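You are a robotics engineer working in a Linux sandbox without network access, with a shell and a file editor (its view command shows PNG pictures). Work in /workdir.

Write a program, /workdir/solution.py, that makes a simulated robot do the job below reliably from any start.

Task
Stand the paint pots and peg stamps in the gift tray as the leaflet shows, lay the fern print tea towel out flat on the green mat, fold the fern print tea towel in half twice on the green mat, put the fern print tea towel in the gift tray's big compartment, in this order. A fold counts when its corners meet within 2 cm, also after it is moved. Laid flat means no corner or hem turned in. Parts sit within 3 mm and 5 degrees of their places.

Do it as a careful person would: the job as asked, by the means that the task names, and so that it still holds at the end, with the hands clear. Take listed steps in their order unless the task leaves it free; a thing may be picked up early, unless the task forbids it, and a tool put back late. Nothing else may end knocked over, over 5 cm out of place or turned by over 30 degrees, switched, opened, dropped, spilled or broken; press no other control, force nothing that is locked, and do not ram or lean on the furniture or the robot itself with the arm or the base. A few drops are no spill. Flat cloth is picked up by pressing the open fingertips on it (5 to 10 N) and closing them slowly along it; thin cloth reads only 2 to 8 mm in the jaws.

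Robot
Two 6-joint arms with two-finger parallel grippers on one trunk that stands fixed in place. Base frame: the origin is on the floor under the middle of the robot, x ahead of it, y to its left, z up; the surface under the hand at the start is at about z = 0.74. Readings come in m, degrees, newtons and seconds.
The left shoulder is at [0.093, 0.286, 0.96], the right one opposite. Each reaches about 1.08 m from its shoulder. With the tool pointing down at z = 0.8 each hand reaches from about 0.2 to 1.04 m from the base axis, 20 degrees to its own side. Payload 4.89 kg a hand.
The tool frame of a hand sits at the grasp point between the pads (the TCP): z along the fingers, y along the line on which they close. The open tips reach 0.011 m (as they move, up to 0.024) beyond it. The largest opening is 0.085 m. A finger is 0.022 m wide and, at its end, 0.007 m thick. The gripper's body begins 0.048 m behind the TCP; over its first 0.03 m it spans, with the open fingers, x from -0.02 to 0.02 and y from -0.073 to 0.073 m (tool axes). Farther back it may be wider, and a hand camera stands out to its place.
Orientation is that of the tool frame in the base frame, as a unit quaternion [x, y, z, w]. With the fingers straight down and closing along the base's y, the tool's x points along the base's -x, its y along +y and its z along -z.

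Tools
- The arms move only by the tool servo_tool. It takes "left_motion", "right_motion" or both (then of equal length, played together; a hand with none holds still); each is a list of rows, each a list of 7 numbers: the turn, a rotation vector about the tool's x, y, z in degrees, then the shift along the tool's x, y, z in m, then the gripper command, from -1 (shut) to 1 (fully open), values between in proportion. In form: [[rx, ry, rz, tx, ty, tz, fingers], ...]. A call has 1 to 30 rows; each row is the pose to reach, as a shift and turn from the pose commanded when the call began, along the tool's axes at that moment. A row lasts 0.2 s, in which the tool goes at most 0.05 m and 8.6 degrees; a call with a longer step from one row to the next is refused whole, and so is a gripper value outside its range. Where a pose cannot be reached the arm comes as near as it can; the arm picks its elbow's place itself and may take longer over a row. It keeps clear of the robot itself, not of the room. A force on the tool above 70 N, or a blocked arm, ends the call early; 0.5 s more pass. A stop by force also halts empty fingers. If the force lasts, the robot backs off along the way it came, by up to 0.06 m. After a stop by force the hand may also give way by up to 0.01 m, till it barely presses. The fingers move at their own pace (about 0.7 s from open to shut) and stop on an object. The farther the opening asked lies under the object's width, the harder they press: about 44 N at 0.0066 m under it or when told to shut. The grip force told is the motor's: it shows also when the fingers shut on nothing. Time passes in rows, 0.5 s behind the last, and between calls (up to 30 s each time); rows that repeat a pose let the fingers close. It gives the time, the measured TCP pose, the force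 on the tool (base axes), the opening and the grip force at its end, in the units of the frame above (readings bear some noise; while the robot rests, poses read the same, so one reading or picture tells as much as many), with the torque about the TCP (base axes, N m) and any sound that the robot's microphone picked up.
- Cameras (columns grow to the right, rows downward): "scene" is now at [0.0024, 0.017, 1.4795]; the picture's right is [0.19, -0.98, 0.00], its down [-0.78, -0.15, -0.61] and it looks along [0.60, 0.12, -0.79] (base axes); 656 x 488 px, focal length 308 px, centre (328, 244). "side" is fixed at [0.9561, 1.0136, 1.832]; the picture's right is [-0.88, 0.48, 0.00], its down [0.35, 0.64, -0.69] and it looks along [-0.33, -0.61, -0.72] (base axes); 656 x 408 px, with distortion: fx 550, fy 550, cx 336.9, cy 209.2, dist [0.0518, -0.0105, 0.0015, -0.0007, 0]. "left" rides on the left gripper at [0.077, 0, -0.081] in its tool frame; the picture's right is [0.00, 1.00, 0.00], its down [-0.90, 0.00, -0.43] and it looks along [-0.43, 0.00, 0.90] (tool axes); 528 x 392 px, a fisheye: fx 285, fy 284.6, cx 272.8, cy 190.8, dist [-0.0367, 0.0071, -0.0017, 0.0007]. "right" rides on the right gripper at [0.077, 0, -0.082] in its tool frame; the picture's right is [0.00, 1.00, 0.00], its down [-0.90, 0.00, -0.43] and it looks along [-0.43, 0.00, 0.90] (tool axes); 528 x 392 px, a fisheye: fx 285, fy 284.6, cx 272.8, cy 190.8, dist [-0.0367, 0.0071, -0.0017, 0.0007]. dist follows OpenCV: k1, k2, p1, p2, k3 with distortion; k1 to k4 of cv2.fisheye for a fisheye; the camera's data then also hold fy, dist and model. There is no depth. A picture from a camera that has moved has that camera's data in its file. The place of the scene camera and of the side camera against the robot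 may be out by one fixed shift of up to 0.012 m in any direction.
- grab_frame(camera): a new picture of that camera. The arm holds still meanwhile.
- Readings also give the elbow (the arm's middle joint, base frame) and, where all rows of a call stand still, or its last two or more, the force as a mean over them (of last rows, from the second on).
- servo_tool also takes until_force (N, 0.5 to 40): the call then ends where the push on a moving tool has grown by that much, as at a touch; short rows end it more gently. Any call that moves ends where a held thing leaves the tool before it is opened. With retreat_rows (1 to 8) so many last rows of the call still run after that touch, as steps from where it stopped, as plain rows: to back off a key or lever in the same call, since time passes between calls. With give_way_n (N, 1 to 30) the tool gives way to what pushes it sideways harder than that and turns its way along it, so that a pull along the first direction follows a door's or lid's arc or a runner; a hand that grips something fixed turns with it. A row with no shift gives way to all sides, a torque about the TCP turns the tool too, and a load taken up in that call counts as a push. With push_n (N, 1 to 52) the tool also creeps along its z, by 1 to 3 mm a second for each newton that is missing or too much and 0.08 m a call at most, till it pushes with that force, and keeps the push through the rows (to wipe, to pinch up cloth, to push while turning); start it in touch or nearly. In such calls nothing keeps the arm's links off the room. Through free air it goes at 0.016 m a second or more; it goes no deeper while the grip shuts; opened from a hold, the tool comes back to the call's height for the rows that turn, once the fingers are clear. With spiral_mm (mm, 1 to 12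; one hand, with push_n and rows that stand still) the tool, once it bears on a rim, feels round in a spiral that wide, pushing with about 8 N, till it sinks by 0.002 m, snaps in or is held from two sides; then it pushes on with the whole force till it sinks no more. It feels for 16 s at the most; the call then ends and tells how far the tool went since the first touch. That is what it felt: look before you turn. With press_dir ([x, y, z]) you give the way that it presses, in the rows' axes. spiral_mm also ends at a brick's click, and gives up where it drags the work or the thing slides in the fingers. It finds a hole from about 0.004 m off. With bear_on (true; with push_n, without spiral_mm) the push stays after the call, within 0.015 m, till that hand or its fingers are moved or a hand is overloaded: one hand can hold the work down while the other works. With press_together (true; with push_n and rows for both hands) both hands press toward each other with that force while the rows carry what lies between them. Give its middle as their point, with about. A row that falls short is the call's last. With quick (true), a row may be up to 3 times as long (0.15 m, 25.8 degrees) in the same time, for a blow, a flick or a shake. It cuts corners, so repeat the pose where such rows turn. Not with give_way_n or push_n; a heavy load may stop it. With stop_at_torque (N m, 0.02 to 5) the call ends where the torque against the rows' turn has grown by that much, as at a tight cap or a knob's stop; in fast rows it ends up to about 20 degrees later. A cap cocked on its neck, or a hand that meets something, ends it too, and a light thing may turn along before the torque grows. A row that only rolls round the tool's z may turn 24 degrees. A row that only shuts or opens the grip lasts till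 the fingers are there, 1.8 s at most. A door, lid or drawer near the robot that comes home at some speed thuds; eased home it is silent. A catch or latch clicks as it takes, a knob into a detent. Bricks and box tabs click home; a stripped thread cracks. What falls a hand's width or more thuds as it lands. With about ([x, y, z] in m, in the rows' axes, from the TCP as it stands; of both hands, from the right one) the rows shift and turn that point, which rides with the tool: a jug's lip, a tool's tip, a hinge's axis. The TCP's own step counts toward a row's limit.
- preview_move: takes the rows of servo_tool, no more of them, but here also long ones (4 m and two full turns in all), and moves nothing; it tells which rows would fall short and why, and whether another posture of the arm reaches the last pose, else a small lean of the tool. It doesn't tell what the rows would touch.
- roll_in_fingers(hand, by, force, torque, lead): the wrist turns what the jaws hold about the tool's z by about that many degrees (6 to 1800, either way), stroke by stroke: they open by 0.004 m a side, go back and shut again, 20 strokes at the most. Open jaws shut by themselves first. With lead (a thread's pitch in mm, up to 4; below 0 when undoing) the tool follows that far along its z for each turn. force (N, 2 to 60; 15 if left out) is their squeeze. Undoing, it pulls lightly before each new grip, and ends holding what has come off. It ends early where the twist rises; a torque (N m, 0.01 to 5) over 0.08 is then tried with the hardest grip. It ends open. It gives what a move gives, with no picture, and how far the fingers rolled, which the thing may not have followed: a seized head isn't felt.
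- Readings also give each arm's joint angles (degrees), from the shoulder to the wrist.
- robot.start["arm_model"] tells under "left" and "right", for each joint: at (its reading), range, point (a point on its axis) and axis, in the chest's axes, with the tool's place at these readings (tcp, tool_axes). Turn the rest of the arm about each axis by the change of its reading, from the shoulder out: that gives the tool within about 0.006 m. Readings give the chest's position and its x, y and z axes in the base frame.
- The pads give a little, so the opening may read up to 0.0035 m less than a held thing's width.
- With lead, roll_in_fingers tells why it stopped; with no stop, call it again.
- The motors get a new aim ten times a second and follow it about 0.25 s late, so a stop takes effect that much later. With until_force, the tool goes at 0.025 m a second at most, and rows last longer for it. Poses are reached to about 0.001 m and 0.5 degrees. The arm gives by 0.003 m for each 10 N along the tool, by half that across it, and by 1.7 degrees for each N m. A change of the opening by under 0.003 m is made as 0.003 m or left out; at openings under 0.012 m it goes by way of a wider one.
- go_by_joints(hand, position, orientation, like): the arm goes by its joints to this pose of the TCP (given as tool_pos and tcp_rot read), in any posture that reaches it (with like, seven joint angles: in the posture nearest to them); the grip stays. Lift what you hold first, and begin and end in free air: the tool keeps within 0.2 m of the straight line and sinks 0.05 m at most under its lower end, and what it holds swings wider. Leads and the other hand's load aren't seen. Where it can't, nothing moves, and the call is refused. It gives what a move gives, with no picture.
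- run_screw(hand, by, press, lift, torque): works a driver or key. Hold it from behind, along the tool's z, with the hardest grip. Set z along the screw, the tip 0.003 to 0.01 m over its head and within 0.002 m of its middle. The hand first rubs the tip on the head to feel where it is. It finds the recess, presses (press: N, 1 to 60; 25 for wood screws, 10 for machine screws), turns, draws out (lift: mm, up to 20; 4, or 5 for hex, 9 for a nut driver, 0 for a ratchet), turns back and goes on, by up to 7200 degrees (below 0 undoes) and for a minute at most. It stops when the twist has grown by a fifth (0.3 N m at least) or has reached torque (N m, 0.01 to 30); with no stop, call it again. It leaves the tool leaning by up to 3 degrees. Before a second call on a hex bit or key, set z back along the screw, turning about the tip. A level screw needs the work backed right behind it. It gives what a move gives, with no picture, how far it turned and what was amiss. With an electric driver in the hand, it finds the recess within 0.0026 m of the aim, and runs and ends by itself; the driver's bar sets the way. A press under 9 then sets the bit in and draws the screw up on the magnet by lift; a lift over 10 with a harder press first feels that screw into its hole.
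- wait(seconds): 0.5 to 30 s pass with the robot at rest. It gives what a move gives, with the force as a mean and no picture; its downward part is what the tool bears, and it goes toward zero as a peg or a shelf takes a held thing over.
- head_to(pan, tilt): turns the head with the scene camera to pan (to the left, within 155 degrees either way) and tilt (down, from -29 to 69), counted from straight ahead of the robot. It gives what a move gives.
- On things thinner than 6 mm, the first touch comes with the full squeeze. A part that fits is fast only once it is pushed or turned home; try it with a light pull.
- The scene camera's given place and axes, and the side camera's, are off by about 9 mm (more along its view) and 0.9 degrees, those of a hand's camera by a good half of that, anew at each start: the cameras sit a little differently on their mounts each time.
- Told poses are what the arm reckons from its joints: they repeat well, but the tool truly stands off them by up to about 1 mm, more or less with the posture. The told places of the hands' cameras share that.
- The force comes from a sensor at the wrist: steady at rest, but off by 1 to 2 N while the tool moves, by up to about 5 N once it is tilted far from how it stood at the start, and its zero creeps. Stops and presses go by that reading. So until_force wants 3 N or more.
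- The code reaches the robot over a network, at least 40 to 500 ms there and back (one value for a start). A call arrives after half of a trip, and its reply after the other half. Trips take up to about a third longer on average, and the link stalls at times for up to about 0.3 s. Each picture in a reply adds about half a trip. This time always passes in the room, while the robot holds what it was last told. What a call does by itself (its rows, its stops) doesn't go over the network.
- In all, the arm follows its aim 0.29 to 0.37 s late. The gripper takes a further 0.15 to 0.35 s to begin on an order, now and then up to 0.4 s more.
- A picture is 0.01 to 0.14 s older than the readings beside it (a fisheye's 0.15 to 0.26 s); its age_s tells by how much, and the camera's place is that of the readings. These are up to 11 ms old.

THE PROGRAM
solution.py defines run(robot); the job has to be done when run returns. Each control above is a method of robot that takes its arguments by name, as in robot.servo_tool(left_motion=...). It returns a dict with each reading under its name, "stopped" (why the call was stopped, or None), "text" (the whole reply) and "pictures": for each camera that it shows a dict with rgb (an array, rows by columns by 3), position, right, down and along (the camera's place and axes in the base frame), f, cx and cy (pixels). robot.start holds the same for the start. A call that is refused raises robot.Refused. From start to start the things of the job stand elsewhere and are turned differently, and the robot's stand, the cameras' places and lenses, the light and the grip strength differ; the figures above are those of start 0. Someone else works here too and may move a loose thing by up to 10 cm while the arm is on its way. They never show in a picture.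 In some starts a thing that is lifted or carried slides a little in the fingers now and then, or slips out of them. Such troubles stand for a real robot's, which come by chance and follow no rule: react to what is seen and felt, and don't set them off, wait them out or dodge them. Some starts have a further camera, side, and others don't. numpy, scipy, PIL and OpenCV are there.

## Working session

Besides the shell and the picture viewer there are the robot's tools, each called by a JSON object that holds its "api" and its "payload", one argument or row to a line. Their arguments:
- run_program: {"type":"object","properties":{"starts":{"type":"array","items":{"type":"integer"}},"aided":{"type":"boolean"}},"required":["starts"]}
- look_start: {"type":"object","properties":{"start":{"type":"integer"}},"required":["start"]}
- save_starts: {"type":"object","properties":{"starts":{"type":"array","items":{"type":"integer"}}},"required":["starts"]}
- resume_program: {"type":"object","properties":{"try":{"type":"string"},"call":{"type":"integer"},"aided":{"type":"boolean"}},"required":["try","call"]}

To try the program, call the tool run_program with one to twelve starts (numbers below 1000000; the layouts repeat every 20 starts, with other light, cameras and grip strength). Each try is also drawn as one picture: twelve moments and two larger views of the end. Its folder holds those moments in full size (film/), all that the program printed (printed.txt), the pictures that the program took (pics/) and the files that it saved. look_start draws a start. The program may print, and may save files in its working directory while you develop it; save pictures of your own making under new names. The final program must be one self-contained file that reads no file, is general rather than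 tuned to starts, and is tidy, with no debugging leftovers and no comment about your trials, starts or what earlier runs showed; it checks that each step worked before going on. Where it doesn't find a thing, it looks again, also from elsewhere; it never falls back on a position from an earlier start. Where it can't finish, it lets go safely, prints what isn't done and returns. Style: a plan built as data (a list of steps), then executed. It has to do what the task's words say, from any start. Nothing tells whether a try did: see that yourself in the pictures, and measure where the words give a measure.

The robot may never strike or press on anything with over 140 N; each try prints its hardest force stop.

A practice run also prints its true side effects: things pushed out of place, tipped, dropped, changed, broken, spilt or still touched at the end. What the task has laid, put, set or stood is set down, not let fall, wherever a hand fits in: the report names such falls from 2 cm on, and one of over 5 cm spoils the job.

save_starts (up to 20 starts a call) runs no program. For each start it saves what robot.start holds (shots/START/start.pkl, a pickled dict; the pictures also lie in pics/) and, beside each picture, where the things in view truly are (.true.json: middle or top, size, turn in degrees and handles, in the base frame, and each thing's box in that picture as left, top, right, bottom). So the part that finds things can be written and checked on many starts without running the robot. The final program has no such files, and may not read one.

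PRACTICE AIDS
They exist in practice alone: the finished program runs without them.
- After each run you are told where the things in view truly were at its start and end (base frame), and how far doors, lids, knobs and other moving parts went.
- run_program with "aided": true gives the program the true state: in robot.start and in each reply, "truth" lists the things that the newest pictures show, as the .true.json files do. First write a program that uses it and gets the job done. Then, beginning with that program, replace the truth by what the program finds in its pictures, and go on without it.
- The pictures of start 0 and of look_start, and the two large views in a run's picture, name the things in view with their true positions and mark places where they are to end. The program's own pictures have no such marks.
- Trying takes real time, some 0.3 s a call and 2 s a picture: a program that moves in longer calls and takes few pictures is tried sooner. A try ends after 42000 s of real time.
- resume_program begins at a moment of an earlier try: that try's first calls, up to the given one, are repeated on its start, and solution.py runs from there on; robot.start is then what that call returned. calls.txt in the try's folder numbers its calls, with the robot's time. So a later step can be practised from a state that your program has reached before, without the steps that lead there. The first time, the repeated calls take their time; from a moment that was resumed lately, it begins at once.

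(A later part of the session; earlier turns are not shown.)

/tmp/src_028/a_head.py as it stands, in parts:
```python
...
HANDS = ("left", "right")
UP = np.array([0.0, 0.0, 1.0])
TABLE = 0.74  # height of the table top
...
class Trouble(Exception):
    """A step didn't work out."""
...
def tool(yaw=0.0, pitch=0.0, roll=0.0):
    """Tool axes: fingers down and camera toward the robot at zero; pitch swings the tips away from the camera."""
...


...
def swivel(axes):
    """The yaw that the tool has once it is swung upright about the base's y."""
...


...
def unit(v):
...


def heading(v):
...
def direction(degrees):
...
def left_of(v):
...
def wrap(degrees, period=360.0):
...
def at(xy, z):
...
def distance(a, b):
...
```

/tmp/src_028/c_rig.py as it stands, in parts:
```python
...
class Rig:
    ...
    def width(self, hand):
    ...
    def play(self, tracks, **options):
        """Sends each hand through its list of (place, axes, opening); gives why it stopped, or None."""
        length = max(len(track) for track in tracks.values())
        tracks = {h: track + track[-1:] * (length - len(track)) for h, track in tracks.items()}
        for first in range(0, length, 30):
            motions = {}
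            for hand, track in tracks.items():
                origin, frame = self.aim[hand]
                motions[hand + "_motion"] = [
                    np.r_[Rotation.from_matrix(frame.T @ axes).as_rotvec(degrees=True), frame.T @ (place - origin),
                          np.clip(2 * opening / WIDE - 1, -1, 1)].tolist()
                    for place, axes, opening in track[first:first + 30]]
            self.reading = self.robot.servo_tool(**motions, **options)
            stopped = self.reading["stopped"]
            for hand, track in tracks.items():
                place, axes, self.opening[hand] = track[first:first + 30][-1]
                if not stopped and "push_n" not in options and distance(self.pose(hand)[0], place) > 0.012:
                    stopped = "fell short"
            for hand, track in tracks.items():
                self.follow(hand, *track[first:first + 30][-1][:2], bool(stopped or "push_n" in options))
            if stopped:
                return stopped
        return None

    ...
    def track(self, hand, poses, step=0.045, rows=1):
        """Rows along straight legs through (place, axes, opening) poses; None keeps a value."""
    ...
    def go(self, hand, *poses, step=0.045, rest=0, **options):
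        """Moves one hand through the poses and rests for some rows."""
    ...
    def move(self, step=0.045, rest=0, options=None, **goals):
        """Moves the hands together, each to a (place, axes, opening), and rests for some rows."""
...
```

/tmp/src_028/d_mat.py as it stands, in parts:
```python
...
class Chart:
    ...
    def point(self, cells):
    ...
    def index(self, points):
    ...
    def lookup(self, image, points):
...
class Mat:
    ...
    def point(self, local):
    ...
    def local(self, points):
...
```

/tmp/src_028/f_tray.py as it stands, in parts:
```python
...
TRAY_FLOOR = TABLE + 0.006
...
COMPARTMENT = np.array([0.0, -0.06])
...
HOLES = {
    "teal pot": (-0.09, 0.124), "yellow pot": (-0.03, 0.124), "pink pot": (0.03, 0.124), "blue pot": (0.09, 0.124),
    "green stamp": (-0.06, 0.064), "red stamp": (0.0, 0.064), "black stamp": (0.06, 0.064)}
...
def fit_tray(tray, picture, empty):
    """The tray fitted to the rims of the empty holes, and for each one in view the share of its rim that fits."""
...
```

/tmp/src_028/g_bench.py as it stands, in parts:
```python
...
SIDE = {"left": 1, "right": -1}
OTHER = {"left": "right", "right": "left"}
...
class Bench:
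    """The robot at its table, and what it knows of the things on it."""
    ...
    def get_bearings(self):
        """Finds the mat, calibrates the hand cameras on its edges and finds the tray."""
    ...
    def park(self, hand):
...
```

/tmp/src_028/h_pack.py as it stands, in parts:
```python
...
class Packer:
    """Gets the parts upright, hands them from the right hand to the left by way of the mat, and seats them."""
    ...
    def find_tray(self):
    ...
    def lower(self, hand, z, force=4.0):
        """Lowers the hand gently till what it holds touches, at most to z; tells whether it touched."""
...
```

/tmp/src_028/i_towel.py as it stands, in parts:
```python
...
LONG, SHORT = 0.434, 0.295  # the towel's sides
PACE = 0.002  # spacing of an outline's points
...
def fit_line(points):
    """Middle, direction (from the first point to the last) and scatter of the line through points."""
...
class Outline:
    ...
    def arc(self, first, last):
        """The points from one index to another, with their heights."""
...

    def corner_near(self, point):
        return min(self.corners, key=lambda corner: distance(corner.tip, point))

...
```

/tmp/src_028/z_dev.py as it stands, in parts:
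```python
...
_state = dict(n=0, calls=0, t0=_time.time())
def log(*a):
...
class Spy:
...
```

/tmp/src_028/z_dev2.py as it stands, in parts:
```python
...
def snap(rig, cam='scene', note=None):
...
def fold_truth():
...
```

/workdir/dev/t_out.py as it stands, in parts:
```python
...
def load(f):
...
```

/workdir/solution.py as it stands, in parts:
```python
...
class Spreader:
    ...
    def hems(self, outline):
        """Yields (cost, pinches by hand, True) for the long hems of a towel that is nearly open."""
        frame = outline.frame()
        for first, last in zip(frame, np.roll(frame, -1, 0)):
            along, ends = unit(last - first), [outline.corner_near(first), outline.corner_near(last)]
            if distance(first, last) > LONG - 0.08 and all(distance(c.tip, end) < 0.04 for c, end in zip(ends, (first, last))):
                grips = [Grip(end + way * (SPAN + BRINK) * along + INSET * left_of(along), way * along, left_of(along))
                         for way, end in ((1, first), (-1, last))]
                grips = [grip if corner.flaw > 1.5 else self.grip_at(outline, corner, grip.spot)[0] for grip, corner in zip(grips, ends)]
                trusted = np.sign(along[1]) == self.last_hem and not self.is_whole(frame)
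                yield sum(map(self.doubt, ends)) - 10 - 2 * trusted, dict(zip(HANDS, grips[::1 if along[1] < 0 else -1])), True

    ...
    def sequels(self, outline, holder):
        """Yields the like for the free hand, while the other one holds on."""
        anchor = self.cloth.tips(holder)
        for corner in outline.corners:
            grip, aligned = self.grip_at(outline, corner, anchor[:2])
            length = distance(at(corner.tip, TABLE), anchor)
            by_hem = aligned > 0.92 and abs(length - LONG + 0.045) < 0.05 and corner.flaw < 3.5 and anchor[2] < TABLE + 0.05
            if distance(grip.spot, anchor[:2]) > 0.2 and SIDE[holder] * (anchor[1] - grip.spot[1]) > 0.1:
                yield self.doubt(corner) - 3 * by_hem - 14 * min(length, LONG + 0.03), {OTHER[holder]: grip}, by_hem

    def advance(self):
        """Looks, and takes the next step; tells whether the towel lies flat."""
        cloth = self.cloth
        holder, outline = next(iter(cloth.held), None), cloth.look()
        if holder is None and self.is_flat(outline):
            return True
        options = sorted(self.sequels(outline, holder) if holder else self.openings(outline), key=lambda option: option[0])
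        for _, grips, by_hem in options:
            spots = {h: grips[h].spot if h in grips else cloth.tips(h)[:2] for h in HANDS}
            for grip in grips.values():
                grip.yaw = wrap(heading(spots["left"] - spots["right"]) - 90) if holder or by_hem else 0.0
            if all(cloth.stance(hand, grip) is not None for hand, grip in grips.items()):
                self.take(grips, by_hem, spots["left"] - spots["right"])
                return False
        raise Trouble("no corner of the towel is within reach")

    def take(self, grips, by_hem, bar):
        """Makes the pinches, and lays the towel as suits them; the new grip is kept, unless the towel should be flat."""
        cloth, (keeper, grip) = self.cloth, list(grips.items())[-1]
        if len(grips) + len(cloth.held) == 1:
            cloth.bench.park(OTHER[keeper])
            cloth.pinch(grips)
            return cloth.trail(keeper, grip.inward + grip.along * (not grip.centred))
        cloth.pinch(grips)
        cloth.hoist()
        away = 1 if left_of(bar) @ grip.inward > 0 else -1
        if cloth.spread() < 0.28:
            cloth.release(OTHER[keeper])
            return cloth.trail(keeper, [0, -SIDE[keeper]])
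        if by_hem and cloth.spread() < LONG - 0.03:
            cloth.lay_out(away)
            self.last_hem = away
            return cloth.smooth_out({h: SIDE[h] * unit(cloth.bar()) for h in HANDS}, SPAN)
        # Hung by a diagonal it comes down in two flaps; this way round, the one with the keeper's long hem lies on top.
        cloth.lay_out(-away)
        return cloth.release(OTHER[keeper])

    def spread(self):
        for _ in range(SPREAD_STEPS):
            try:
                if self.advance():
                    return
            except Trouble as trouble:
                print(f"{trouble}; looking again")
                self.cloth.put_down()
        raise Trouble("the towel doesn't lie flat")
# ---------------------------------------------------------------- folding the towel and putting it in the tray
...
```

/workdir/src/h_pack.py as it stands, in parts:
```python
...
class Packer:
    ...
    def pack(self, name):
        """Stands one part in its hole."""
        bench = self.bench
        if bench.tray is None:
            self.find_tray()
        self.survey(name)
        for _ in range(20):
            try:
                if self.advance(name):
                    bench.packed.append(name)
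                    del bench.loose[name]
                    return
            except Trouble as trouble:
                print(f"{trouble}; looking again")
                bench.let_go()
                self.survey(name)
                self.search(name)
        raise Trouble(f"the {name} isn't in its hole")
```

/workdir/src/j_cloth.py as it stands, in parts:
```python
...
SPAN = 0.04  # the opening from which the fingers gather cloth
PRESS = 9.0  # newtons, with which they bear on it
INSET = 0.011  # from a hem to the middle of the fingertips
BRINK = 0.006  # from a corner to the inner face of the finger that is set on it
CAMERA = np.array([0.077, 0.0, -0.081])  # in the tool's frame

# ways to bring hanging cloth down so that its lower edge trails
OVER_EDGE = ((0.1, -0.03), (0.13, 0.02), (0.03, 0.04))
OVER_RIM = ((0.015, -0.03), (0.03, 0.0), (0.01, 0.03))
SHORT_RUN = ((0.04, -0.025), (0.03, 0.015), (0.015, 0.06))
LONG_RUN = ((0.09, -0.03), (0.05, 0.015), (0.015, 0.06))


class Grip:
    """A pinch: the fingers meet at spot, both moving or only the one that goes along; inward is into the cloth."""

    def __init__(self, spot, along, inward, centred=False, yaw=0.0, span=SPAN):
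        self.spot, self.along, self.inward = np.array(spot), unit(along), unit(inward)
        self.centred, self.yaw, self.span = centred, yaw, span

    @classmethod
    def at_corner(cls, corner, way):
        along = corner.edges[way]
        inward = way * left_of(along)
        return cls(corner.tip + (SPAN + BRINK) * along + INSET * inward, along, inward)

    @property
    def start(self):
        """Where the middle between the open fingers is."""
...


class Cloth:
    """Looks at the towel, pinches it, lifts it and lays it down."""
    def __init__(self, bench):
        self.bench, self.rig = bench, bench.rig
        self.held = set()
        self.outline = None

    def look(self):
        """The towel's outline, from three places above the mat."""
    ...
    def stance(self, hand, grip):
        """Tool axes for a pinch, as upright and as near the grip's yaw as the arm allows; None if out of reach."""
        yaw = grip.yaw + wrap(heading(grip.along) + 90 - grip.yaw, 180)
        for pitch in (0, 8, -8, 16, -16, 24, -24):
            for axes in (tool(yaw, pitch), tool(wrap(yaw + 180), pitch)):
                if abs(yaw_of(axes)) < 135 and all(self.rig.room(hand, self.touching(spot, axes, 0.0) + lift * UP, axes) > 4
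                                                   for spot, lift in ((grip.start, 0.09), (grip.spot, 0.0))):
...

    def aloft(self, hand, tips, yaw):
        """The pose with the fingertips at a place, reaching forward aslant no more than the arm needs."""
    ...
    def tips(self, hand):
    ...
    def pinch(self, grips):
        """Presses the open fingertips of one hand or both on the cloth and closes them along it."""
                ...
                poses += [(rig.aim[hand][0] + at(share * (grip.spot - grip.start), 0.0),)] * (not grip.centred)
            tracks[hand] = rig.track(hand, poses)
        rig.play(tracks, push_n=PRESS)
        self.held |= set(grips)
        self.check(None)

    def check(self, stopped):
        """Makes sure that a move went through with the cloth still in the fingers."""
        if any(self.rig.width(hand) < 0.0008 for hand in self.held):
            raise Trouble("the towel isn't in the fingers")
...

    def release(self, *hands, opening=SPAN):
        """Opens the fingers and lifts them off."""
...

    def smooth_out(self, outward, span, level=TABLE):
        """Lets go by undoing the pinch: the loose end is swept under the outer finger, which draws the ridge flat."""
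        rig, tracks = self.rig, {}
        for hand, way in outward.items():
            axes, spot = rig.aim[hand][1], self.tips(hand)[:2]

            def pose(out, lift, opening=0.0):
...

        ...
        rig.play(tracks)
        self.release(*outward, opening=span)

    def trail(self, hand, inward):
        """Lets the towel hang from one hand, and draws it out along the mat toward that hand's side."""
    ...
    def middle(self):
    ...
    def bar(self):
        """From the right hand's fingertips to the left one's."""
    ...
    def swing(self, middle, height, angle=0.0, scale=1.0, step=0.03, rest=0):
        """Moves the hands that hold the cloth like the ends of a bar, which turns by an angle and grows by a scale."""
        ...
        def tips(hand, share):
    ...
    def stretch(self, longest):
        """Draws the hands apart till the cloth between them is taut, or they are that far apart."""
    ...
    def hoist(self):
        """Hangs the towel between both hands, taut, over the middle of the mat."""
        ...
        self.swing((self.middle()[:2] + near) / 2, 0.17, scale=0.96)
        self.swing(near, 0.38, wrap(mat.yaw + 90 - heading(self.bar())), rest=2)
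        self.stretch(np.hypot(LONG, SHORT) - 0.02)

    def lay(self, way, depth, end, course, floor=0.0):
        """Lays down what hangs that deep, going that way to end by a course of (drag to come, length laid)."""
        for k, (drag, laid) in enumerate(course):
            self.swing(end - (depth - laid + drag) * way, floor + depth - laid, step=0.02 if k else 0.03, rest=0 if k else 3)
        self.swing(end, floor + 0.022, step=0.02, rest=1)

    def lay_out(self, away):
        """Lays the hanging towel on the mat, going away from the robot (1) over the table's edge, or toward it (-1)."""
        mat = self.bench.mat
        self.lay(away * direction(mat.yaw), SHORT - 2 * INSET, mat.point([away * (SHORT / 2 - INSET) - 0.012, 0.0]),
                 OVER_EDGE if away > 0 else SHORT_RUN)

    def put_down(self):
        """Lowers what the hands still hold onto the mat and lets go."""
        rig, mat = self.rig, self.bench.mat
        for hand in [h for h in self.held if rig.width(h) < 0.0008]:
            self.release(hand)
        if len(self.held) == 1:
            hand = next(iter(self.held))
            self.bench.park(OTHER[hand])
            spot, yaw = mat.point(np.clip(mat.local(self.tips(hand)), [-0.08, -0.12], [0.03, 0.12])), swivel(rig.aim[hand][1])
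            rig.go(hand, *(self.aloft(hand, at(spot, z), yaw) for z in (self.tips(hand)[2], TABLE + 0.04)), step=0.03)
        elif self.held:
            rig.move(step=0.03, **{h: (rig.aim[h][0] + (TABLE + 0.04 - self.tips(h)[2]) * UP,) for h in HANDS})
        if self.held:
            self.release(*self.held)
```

```bash
cd /workdir; cp -r src /tmp/src_031; python - <<'EOF'
import re
def sub(path, old, new):
    s=open(path).read(); assert s.count(old)==1,(path,old,s.count(old)); open(path,'w').write(s.replace(old,new))
J='src/j_cloth.py'
sub(J,'''CAMERA = np.array([0.077, 0.0, -0.081])  # in the tool's frame

# ways to bring hanging cloth down so that its lower edge trails
OVER_EDGE = ((0.1, -0.03), (0.13, 0.02), (0.03, 0.04))
OVER_RIM = ((0.015, -0.03), (0.03, 0.0), (0.01, 0.03))
SHORT_RUN = ((0.04, -0.025), (0.03, 0.015), (0.015, 0.06))
LONG_RUN = ((0.09, -0.03), (0.05, 0.015), (0.015, 0.06))
''','''CAMERA = np.array([0.077, 0.0, -0.081])  # in the tool's frame
EMPTY = 0.0015  # shut fingers that read less hold no cloth
''')
sub(J,'''    """A pinch: the fingers meet at spot, both moving or only the one that goes along; inward is into the cloth."""

    def __init__(self, spot, along, inward, centred=False, yaw=0.0, span=SPAN):
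        self.spot, self.along, self.inward = np.array(spot), unit(along), unit(inward)
        self.centred, self.yaw, self.span = centred, yaw, span
''','''    """A pinch: the fingers meet at spot, both moving or only the one that goes along, whose tip may dip lower."""

    def __init__(self, spot, along, inward, centred=False, yaw=0.0, span=SPAN, dip=0.0):
        self.spot, self.along, self.inward = np.array(spot), unit(along), unit(inward)
        self.centred, self.yaw, self.span, self.dip = centred, yaw, span, dip
''')
sub(J,'''        self.held = set()
        self.outline = None
''','''        self.held = set()
        self.outward = {}
        self.outline = None
''')
sub(J,'''        for pitch in (0, 8, -8, 16, -16, 24, -24):
            for axes in (tool(yaw, pitch), tool(wrap(yaw + 180), pitch)):
''','''        roll = Rotation.from_rotvec(at(left_of(grip.along), 0.0) * -grip.dip / grip.span).as_matrix()
        for pitch in (0, 8, -8, 16, -16, 24, -24):
            for axes in (roll @ tool(yaw, pitch), roll @ tool(wrap(yaw + 180), pitch)):
''')
sub(J,'''            tracks[hand] = rig.track(hand, poses)
        rig.play(tracks, push_n=PRESS)
''','''            tracks[hand] = rig.track(hand, poses + [(None,)])
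            self.outward[hand] = -np.sign(grip.along @ rig.aim[hand][1][:2, 1])
        rig.play(tracks, push_n=PRESS)
''')
sub(J,'self.rig.width(hand) < 0.0008 for hand in self.held','self.rig.width(hand) < EMPTY for hand in self.held')
sub(J,'''    def smooth_out(self, outward, span, level=TABLE):''','''    def smooth_out(self, span, level=TABLE):''')
sub(J,'''        for hand, way in outward.items():
            axes, spot = rig.aim[hand][1], self.tips(hand)[:2]
''','''        for hand in self.held:
            axes, spot = rig.aim[hand][1], self.tips(hand)[:2]
            way = self.outward[hand] * unit(axes[:2, 1])
''')
sub(J,'self.release(*outward, opening=span)','self.release(*tracks, opening=span)')
sub(J,'self.swing(near, 0.38, wrap','self.swing(near, LONG + 0.01, wrap')
s=open(J).read(); i=s.index('    def lay(self, way')
s=s[:i]+'''    def lay(self, way, depth, end, course, floor=0.0):
        """Lays down what hangs that deep so that it trails, going that way to end by a course of (drag to come, length laid)."""
        for k, (drag, laid) in enumerate(course):
            self.swing(end - (depth - laid + drag) * way, floor + depth - laid, step=0.02 if k else 0.03, rest=0 if k else 3)
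        self.swing(end, floor + 0.022, step=0.02, rest=1)

    def lay_out(self, away, depth, end, floor=0.0):
        """Lays the towel on the mat, going away from the robot (1) over the table's edge, or toward it (-1)."""
        mat = self.bench.mat
        if away > 0:
            drag = end[0] + mat.half[0] + 0.055 - depth
            course = (drag, -0.03), (drag + 0.03, 0.02), (0.03, 0.04)
        else:
            drag = min(mat.half[0] - 0.025 - end[0] - depth, 0.09)
            course = (drag, -0.025), (0.01 + drag / 2, 0.015), (0.015, 0.06)
        self.lay(away * direction(mat.yaw), depth, mat.point(end), course, floor)

    def free_empty_hands(self):
        for hand in [h for h in self.held if self.rig.width(h) < EMPTY]:
            self.release(hand)

    def put_down(self):
        """Lowers what the hands still hold onto the mat and lets go."""
        rig, mat = self.rig, self.bench.mat
        self.free_empty_hands()
        if len(self.held) == 1:
            hand = next(iter(self.held))
            self.bench.park(OTHER[hand])
            spot, yaw = mat.point(np.clip(mat.local(self.tips(hand)), [-0.03, -0.1], [0.03, 0.1])), swivel(rig.aim[hand][1])
            rig.go(hand, *(self.aloft(hand, at(spot, z), yaw) for z in (self.tips(hand)[2], TABLE + 0.04)), step=0.03)
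        elif self.held:
            shift = at(mat.centre - self.middle()[:2], 0.0)
            rig.move(step=0.03, **{h: (rig.aim[h][0] + shift,) for h in HANDS})
            rig.move(step=0.03, **{h: (rig.aim[h][0] + (TABLE + 0.04 - self.tips(h)[2]) * UP,) for h in HANDS})
        if self.held:
            self.release(*self.held)


'''
open(J,'w').write(s)
C='src/c_rig.py'
sub(C,'''            self.reading = self.robot.servo_tool(**motions, **options)
''','''            try:
                self.reading = self.robot.servo_tool(**motions, **options)
            except self.robot.Refused as refusal:
                raise Trouble(f"a move was refused ({refusal})") from refusal
''')
I='src/i_towel.py'
sub(I,'''    def corner_near(self, point):''','''    def sides(self):
        """The lengths of the frame's sides, the shortest first."""
        frame = self.frame()
        return np.sort(np.linalg.norm(frame - np.roll(frame, 1, 0), axis=1))

    def gaps(self):
        """How far the outline stays from each point of the frame."""
        return np.linalg.norm(self.points - self.frame()[:, None], axis=2).min(1)

    def edge_toward(self, corner, point):
        """The way round (1 or -1) by which a straight edge runs from a corner to a point, or 0."""
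        count = int(0.65 * distance(corner.tip, point) / PACE)
        for way in (1, -1):
            _, along, scatter = fit_line(self.arc(corner.index + 4 * way, corner.index + count * way)[:, :2])
            if scatter < 0.006 and along @ unit(point - corner.tip) > 0.9:
                return way
        return 0

    def corner_near(self, point):''')
s=open(I).read().rstrip('\n')+'\n\n\n'; open(I,'w').write(s)
EOF
cat > src/k_spread.py <<'EOF'
# ---------------------------------------------------------------- spreading the towel

SPREAD_STEPS = 30


class Spreader:
    """Goes hand over hand from corner to corner: lays the towel by a diagonal, by a short hem, and at last by a long hem."""

    def __init__(self, cloth):
        self.cloth, self.mat = cloth, cloth.bench.mat
        self.chance = np.random.default_rng(0)
        self.shunned = []
        self.hems_laid = []

    def is_flat(self, outline):
        """Whether the towel lies on the mat at its full size, with no hem or corner turned in."""
        slack = 0.0015 * np.clip(len(self.hems_laid) - 2, 0, 5)
        return (outline.area > (0.975 - slack) * LONG * SHORT and outline.gaps().max() < 0.016 + slack
                and (outline.sides() > np.array([SHORT, SHORT, LONG, LONG]) - 0.008 - slack).all()
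                and (np.abs(self.mat.local(outline.frame())) < self.mat.half).all())

    def grip_at(self, outline, corner, toward):
        """A pinch at a corner, if it can be along the edge that runs most nearly toward a point."""
        way = max((1, -1), key=lambda w: corner.edges[w] @ (toward - corner.tip))
        for grip in (Grip.at_corner(corner, way), Grip.at_corner(corner, -way)):
            finger = grip.spot + np.array([[0.0, -0.004], [0.012, -0.002], [0.012, 0.01]]) @ [grip.along, grip.inward]
            if corner.flaw < 4 and outline.chart.lookup(outline.mask, finger).all():
                return grip
        return Grip(corner.tip + 0.034 * corner.inward, left_of(corner.inward), corner.inward, centred=True)

    def doubt(self, corner):
        """The cost of relying on a corner; chance keeps a choice that leads nowhere from being made again and again."""
        shunned = sum(distance(corner.tip, spot) < 0.06 for spot in self.shunned)
        return min(corner.flaw, 4) + 3 * shunned + self.chance.uniform(0, 0.4)

    def hems(self, outline):
        """Yields (cost, pinches by hand, True) for the long hems of a towel that is nearly open."""
        frame = outline.frame()
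        for first, last in zip(frame, np.roll(frame, -1, 0)):
            along, ends = unit(last - first), [outline.corner_near(first), outline.corner_near(last)]
            if distance(first, last) > LONG - 0.08 and all(distance(c.tip, end) < 0.04 for c, end in zip(ends, (first, last))):
                grips = [Grip(end + way * (SPAN + BRINK) * along + INSET * left_of(along), way * along, left_of(along))
                         for way, end in ((1, first), (-1, last))]
                grips = [grip if corner.flaw > 1.5 else self.grip_at(outline, corner, grip.spot) for grip, corner in zip(grips, ends)]
                again = [np.sign(along[1])] == self.hems_laid[-1:]
                yield sum(map(self.doubt, ends)) - 12 + 4 * again, dict(zip(HANDS, grips[::1 if along[1] < 0 else -1])), True

    def openings(self, outline):
        """Yields (cost, pinches by hand, whether they are a hem's ends) with both hands free."""
        if outline.area > 0.78 * LONG * SHORT:
            yield from self.hems(outline)
        for corner in outline.corners:
            grip = self.grip_at(outline, corner, outline.centre)
            for hand in HANDS:
                across = SIDE[hand] * self.mat.local(grip.spot)[1] < 0
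                yield 4 + self.doubt(corner) - 8 * distance(corner.tip, outline.centre) + across, {hand: grip}, False

    def sequels(self, outline, holder):
        """Yields the like for the free hand, while the other one holds on."""
        anchor = self.cloth.tips(holder)
        for corner in outline.corners:
            grip, length = self.grip_at(outline, corner, anchor[:2]), distance(at(corner.tip, TABLE), anchor)
            if distance(grip.spot, anchor[:2]) > 0.17 and SIDE[holder] * (anchor[1] - grip.spot[1]) > 0.05:
                by_hem = length < LONG - 0.01 and corner.flaw < 3.5 and outline.edge_toward(corner, anchor[:2]) != 0
                merit = 10 - 4 * length if by_hem else 14 * min(length, LONG + 0.03)
                yield self.doubt(corner) - merit, {OTHER[holder]: grip}, by_hem

    def advance(self):
        """Looks, and takes the next step; tells whether the towel lies flat."""
        cloth = self.cloth
        holder, outline = next(iter(cloth.held), None), cloth.look()
        if holder is None and self.is_flat(outline):
            return True
        options = sorted(self.sequels(outline, holder) if holder else self.openings(outline), key=lambda option: option[0])
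        for _, grips, by_hem in options:
            spots = {h: grips[h].spot if h in grips else cloth.tips(h)[:2] for h in HANDS}
            for grip in grips.values():
                grip.yaw = wrap(heading(spots["left"] - spots["right"]) - 90) if holder or by_hem else 0.0
            if all(cloth.stance(hand, grip) is not None for hand, grip in grips.items()):
                self.shunned += [grip.start for grip in grips.values()]
                self.take(grips, by_hem, spots["left"] - spots["right"])
                return False
        cloth.put_down()
        raise Trouble("no corner of the towel is within reach")

    def take(self, grips, by_hem, bar):
        """Makes the pinches, and lays the towel as suits them; the new grip is kept, unless the towel should be flat."""
        cloth, (keeper, grip) = self.cloth, list(grips.items())[-1]
        if len(grips) + len(cloth.held) == 1:
            cloth.bench.park(OTHER[keeper])
        cloth.pinch(grips)
        self.shunned = []
        if len(cloth.held) == 1:
            return cloth.trail(keeper, grip.inward + grip.along * (not grip.centred))
        cloth.hoist()
        away, spread = 1 if left_of(bar) @ grip.inward > 0 else -1, cloth.spread()
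        if by_hem and SHORT + 0.01 < spread < LONG - 0.015:
            cloth.lay_out(away, SHORT - 2 * INSET, [away * (SHORT / 2 - INSET) - 0.012, 0.0])
            self.hems_laid.append(away)
            return cloth.smooth_out(SPAN)
        if by_hem and spread < SHORT + 0.01:
            ahead = 0.13 if away > 0 else -0.22
            cloth.lay_out(away, 0.28, [ahead, -0.08 * SIDE[keeper]], floor=0.12)
            self.hand_over(keeper)
            return cloth.swing(self.mat.point([0.9 * ahead, 0.2 * SIDE[keeper]]), 0.1)
        if spread < 0.28:
            cloth.release(OTHER[keeper])
            return cloth.trail(keeper, [0, -SIDE[keeper]])
        cloth.lay_out(1, *((0.25, [0.08, 0.0]) if spread > LONG else (0.28, [0.12, 0.0])))
        return self.hand_over(keeper)

    def hand_over(self, keeper):
        self.shunned = [self.cloth.tips(OTHER[keeper])[:2]]
        self.cloth.release(OTHER[keeper])

    def spread(self):
        """Lays the towel out flat on the mat."""
        cloth = self.cloth
        self.shunned, self.hems_laid = [], []
        for _ in range(SPREAD_STEPS):
            try:
                if self.advance():
                    return
            except Trouble as trouble:
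                print(f"{trouble}; looking again")
                cloth.free_empty_hands()
                if len(cloth.held) != 1 or cloth.middle()[2] > TABLE + 0.15 or not 0 < len(self.shunned) < 4:
                    cloth.put_down()
        raise Trouble("the towel doesn't lie flat")


EOF
cat > src/l_fold.py <<'EOF'
# ---------------------------------------------------------------- folding the towel and putting it in the tray

# courses of (drag to come, length laid): sideways on the mat, and over the tray's rim
LONG_RUN = ((0.09, -0.03), (0.05, 0.015), (0.015, 0.06))
OVER_RIM = ((0.015, -0.03), (0.03, 0.0), (0.01, 0.03))


class Folder:
    """Folds by pinching up both ends of the middle line, lifting, and laying the hanging halves down together."""

    def __init__(self, cloth):
        self.cloth, self.rig, self.bench, self.mat = cloth, cloth.rig, cloth.bench, cloth.bench.mat
        self.to_crease = self.to_curl = None

    def middle_line(self, way):
        """The ends of the middle line that lies most nearly along a way, first the one behind; and the length across."""
        frame = self.cloth.outline.frame()
        middles = (frame + np.roll(frame, -1, 0)) / 2
        k = max(range(4), key=lambda n: unit(middles[n - 2] - middles[n]) @ way)
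        return middles[k], middles[k - 2], distance(middles[k - 1], middles[k - 3])

    def lift(self, grips, across):
        """Hangs the towel by its middle line, and gives how deep it hangs."""
        cloth = self.cloth
        cloth.pinch(grips)
        depth, spread = (across - grips["left"].span) / 2, cloth.spread()
        cloth.swing(cloth.middle(), depth + 0.03)
        cloth.swing(cloth.middle(), depth + 0.03, wrap(self.mat.yaw - heading(cloth.bar()), 90))
        cloth.stretch(spread + 0.015)
        return depth

    def settle(self, way, size):
        """Sets the crease down, lets go, and makes sure that no layer stands out beyond the others."""
        cloth = self.cloth
        cloth.swing(cloth.middle()[:2] + 0.004 * way, 0.008, step=0.01)
        cloth.release(*HANDS, opening=0.026)
        outline = cloth.look()
        excess = outline.sides() - np.repeat(sorted(size), 2)
        if excess.max() > 0.019 or excess.min() < -0.016:
            raise Trouble("the corners of the fold don't meet")

    def first(self):
        """Brings the short hems together; the corner that curls most is to trail, so that it isn't turned under."""
        cloth, mat, outline = self.cloth, self.mat, self.cloth.outline
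        self.to_curl = max(outline.frame(), key=lambda point: outline.corner_near(point).flaw) - outline.centre
        near, far, across = self.middle_line(direction(mat.yaw))
        along = unit(far - near)
        ends = [Grip(end + way * (INSET + 0.003) * along, left_of(along), way * along, centred=True) for way, end in ((1, near), (-1, far))]

        def merit(hand):
            room = self.rig.room(hand, *cloth.aloft(hand, at(mat.point([0.12, -0.17 * SIDE[hand]]), TABLE + 0.23), 0.0))
            return cloth.stance(hand, ends[1]) is not None, min(room, 12), -SIDE[hand] * self.to_curl[1]

        hand = max(HANDS, key=merit)
        way = self.to_crease = direction(mat.yaw + 90 * SIDE[hand])
        depth = self.lift({hand: ends[1], OTHER[hand]: ends[0]}, across)
        cloth.lay(way, depth, mat.point([-0.015, 0.0]) + 0.15 * way, LONG_RUN)
        self.settle(way, (SHORT, LONG / 2))

    def second(self):
        """Brings the long hems together."""
        cloth, mat = self.cloth, self.mat
        right, left, across = self.middle_line(direction(mat.yaw + 90))
        along, away = unit(left - right), -np.sign(self.to_curl[0])
        grips = {hand: Grip(end - SIDE[hand] * 0.022 * along, left_of(along), -SIDE[hand] * along, True, -90.0 * SIDE[hand], 0.07)
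                 for hand, end in (("left", left), ("right", right))}
        depth = self.lift(grips, across)
        cloth.lay_out(away, depth, [0.055 * away - 0.045, 0.06])
        self.settle(away * direction(mat.yaw), (SHORT / 2, LONG / 2))

    def stow(self):
        """Takes all layers at the first crease, and lays the towel along the big compartment."""
        cloth, tray, span = self.cloth, self.bench.tray, 0.065
        hems, crease, _ = self.middle_line(self.to_crease)
        outward, length = unit(crease - hems), distance(crease, hems)
        self.bench.park("right")
        cloth.pinch({"left": Grip(crease - (span - 0.004) * outward, -outward, -outward, span=span, dip=0.0036)})
        depth, yaw = length - span + 0.004, swivel(self.rig.aim["left"][1])
        angle = min((wrap(tray.yaw + k - heading(outward)) for k in (0, 180)), key=lambda a: abs(yaw + a))
        way = direction(heading(outward) + angle)
        end = tray.point(COMPARTMENT) + (depth - length / 2) * way
        cloth.swing(cloth.middle()[:2] - 0.3 * depth * outward, 0.6 * depth, step=0.02)
        cloth.swing(cloth.middle()[:2] - 0.3 * depth * outward, depth + 0.1, step=0.02)
        cloth.swing(end - (depth + 0.045) * way, depth + 0.1, angle)
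        cloth.lay(way, depth, end, OVER_RIM, TRAY_FLOOR - TABLE + 0.006)
        cloth.smooth_out(0.055, TRAY_FLOOR + 0.005)


EOF
sed -i '/^SPREAD_STEPS = 9/d' src/z_dev2.py
cat > exp/t5.py <<'EOF'
SPREAD_STEPS = 10
_flat = Spreader.is_flat
def _spy_flat(self, o):
    r = _flat(self, o)
    if o.area > 0.85 * LONG * SHORT: log('   flat?', r, o.sides() * 1000, o.gaps() * 1000)
    return r
Spreader.is_flat = _spy_flat
_take = Spreader.take
def _spy_take(self, grips, by_hem, bar):
    log('   take', list(grips), 'hem' if by_hem else ''); return _take(self, grips, by_hem, bar)
Spreader.take = _spy_take
@guarded
def run(robot):
    bench = Bench(Spy(robot)); cloth = Cloth(bench); rig = bench.rig
    bench.get_bearings(); log('mat', bench.mat.centre * 1000, bench.mat.yaw, bench.mat.half * 1000)
    robot.head_to(pan=15, tilt=42); _state['calls'] += 1
    try:
        Spreader(cloth).spread(); print('flat', _state['t'])
        f = Folder(cloth)
        for step in (f.first, f.second):
            try: step()
            except Trouble as e: print(e); cloth.put_down()
            log('FOLD', fold_truth(), cloth.outline.sides() * 1000, cloth.outline.gaps() * 1000, f.to_curl, f.to_crease); print(fold_truth())
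        if bench.tray is None: Packer(bench).find_tray()
        for _ in range(2): bench.tray = fit_tray(bench.tray, bench.look('left', bench.tray.point([0, 0.09]), 0.2), list(HOLES))[0]
        log('tray', bench.tray.centre * 1000, bench.tray.yaw)
        f.stow(); snap(rig, 'left', 'released')
        bench.look('left', bench.tray.point(COMPARTMENT)); snap(rig, 'left', 'end ' + fold_truth()); print(fold_truth())
    except Trouble as e: print(e)
EOF
./build.sh exp/t5.py; grep -n "mat" dev/truth.txt | head -3; python - <<'EOF'
import json,glob
for s in range(20):
    f=glob.glob(f'/workdir/shots/{s}/pics/*scene*.true.json') or glob.glob(f'/workdir/shots/{s}/*scene*.true.json')
    j=json.load(open(f[0])); T={t['name']:t for t in (j['things'] if isinstance(j,dict) else j)}
    def g(k):
        for n,t in T.items():
            if k in n: return [round(x,2) for x in (t.get('centre') or t.get('top'))[:2]], t.get('turn', t.get('yaw'))
    print(s,g('mat'),g('tray'),end=' | ' if s%2==0 else '\n')
EOF
```

```text
1973 solution.py
11:    green mat {'top': [0.575, 0.07, 0.74], 'size': [0.52, 0.38], 'yaw': -90.0}
25:    green mat {'top': [0.775, -0.08, 0.74], 'size': [0.52, 0.38], 'yaw': -90.0}
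38:    green mat {'top': [0.725, 0.07, 0.74], 'size': [0.52, 0.38], 'yaw': -90.0}
0 ([0.57, 0.07], -90.0) ([0.61, 0.49], -98.0) | 1 ([0.78, -0.08], -90.0) ([0.74, 0.35], -82.0)
2 ([0.72, 0.07], -90.0) ([0.71, 0.5], 99.0) | 3 ([0.78, -0.03], -90.0) ([0.82, 0.4], 77.0)
4 ([0.57, 0.07], -90.0) ([0.59, 0.5], -75.0) | 5 ([0.68, 0.07], -90.0) ([0.72, 0.51], -102.0)
6 ([0.78, 0.02], -90.0) ([0.83, 0.45], -99.0) | 7 ([0.68, 0.07], -90.0) ([0.73, 0.57], 127.0)
8 ([0.78, -0.03], -90.0) ([0.84, 0.41], 87.0) | 9 ([0.72, -0.03], -90.0) ([0.79, 0.44], -167.0)
10 ([0.62, 0.07], -90.0) ([0.74, 0.5], 75.0) | 11 ([0.72, 0.07], -90.0) ([0.73, 0.53], -90.0)
12 ([0.68, -0.03], -90.0) ([0.72, 0.43], -72.0) | 13 ([0.57, -0.03], -90.0) ([0.58, 0.39], -178.0)
14 ([0.78, 0.02], -90.0) ([0.8, 0.43], 81.0) | 15 ([0.57, 0.07], -90.0) ([0.54, 0.5], -178.0)
16 ([0.68, -0.03], -90.0) ([0.74, 0.45], 140.0) | 17 ([0.72, 0.07], -90.0) ([0.78, 0.52], 101.0)
18 ([0.68, -0.08], -90.0) ([0.71, 0.36], -86.0) | 19 ([0.72, -0.03], -90.0) ([0.72, 0.38], 89.0)
```

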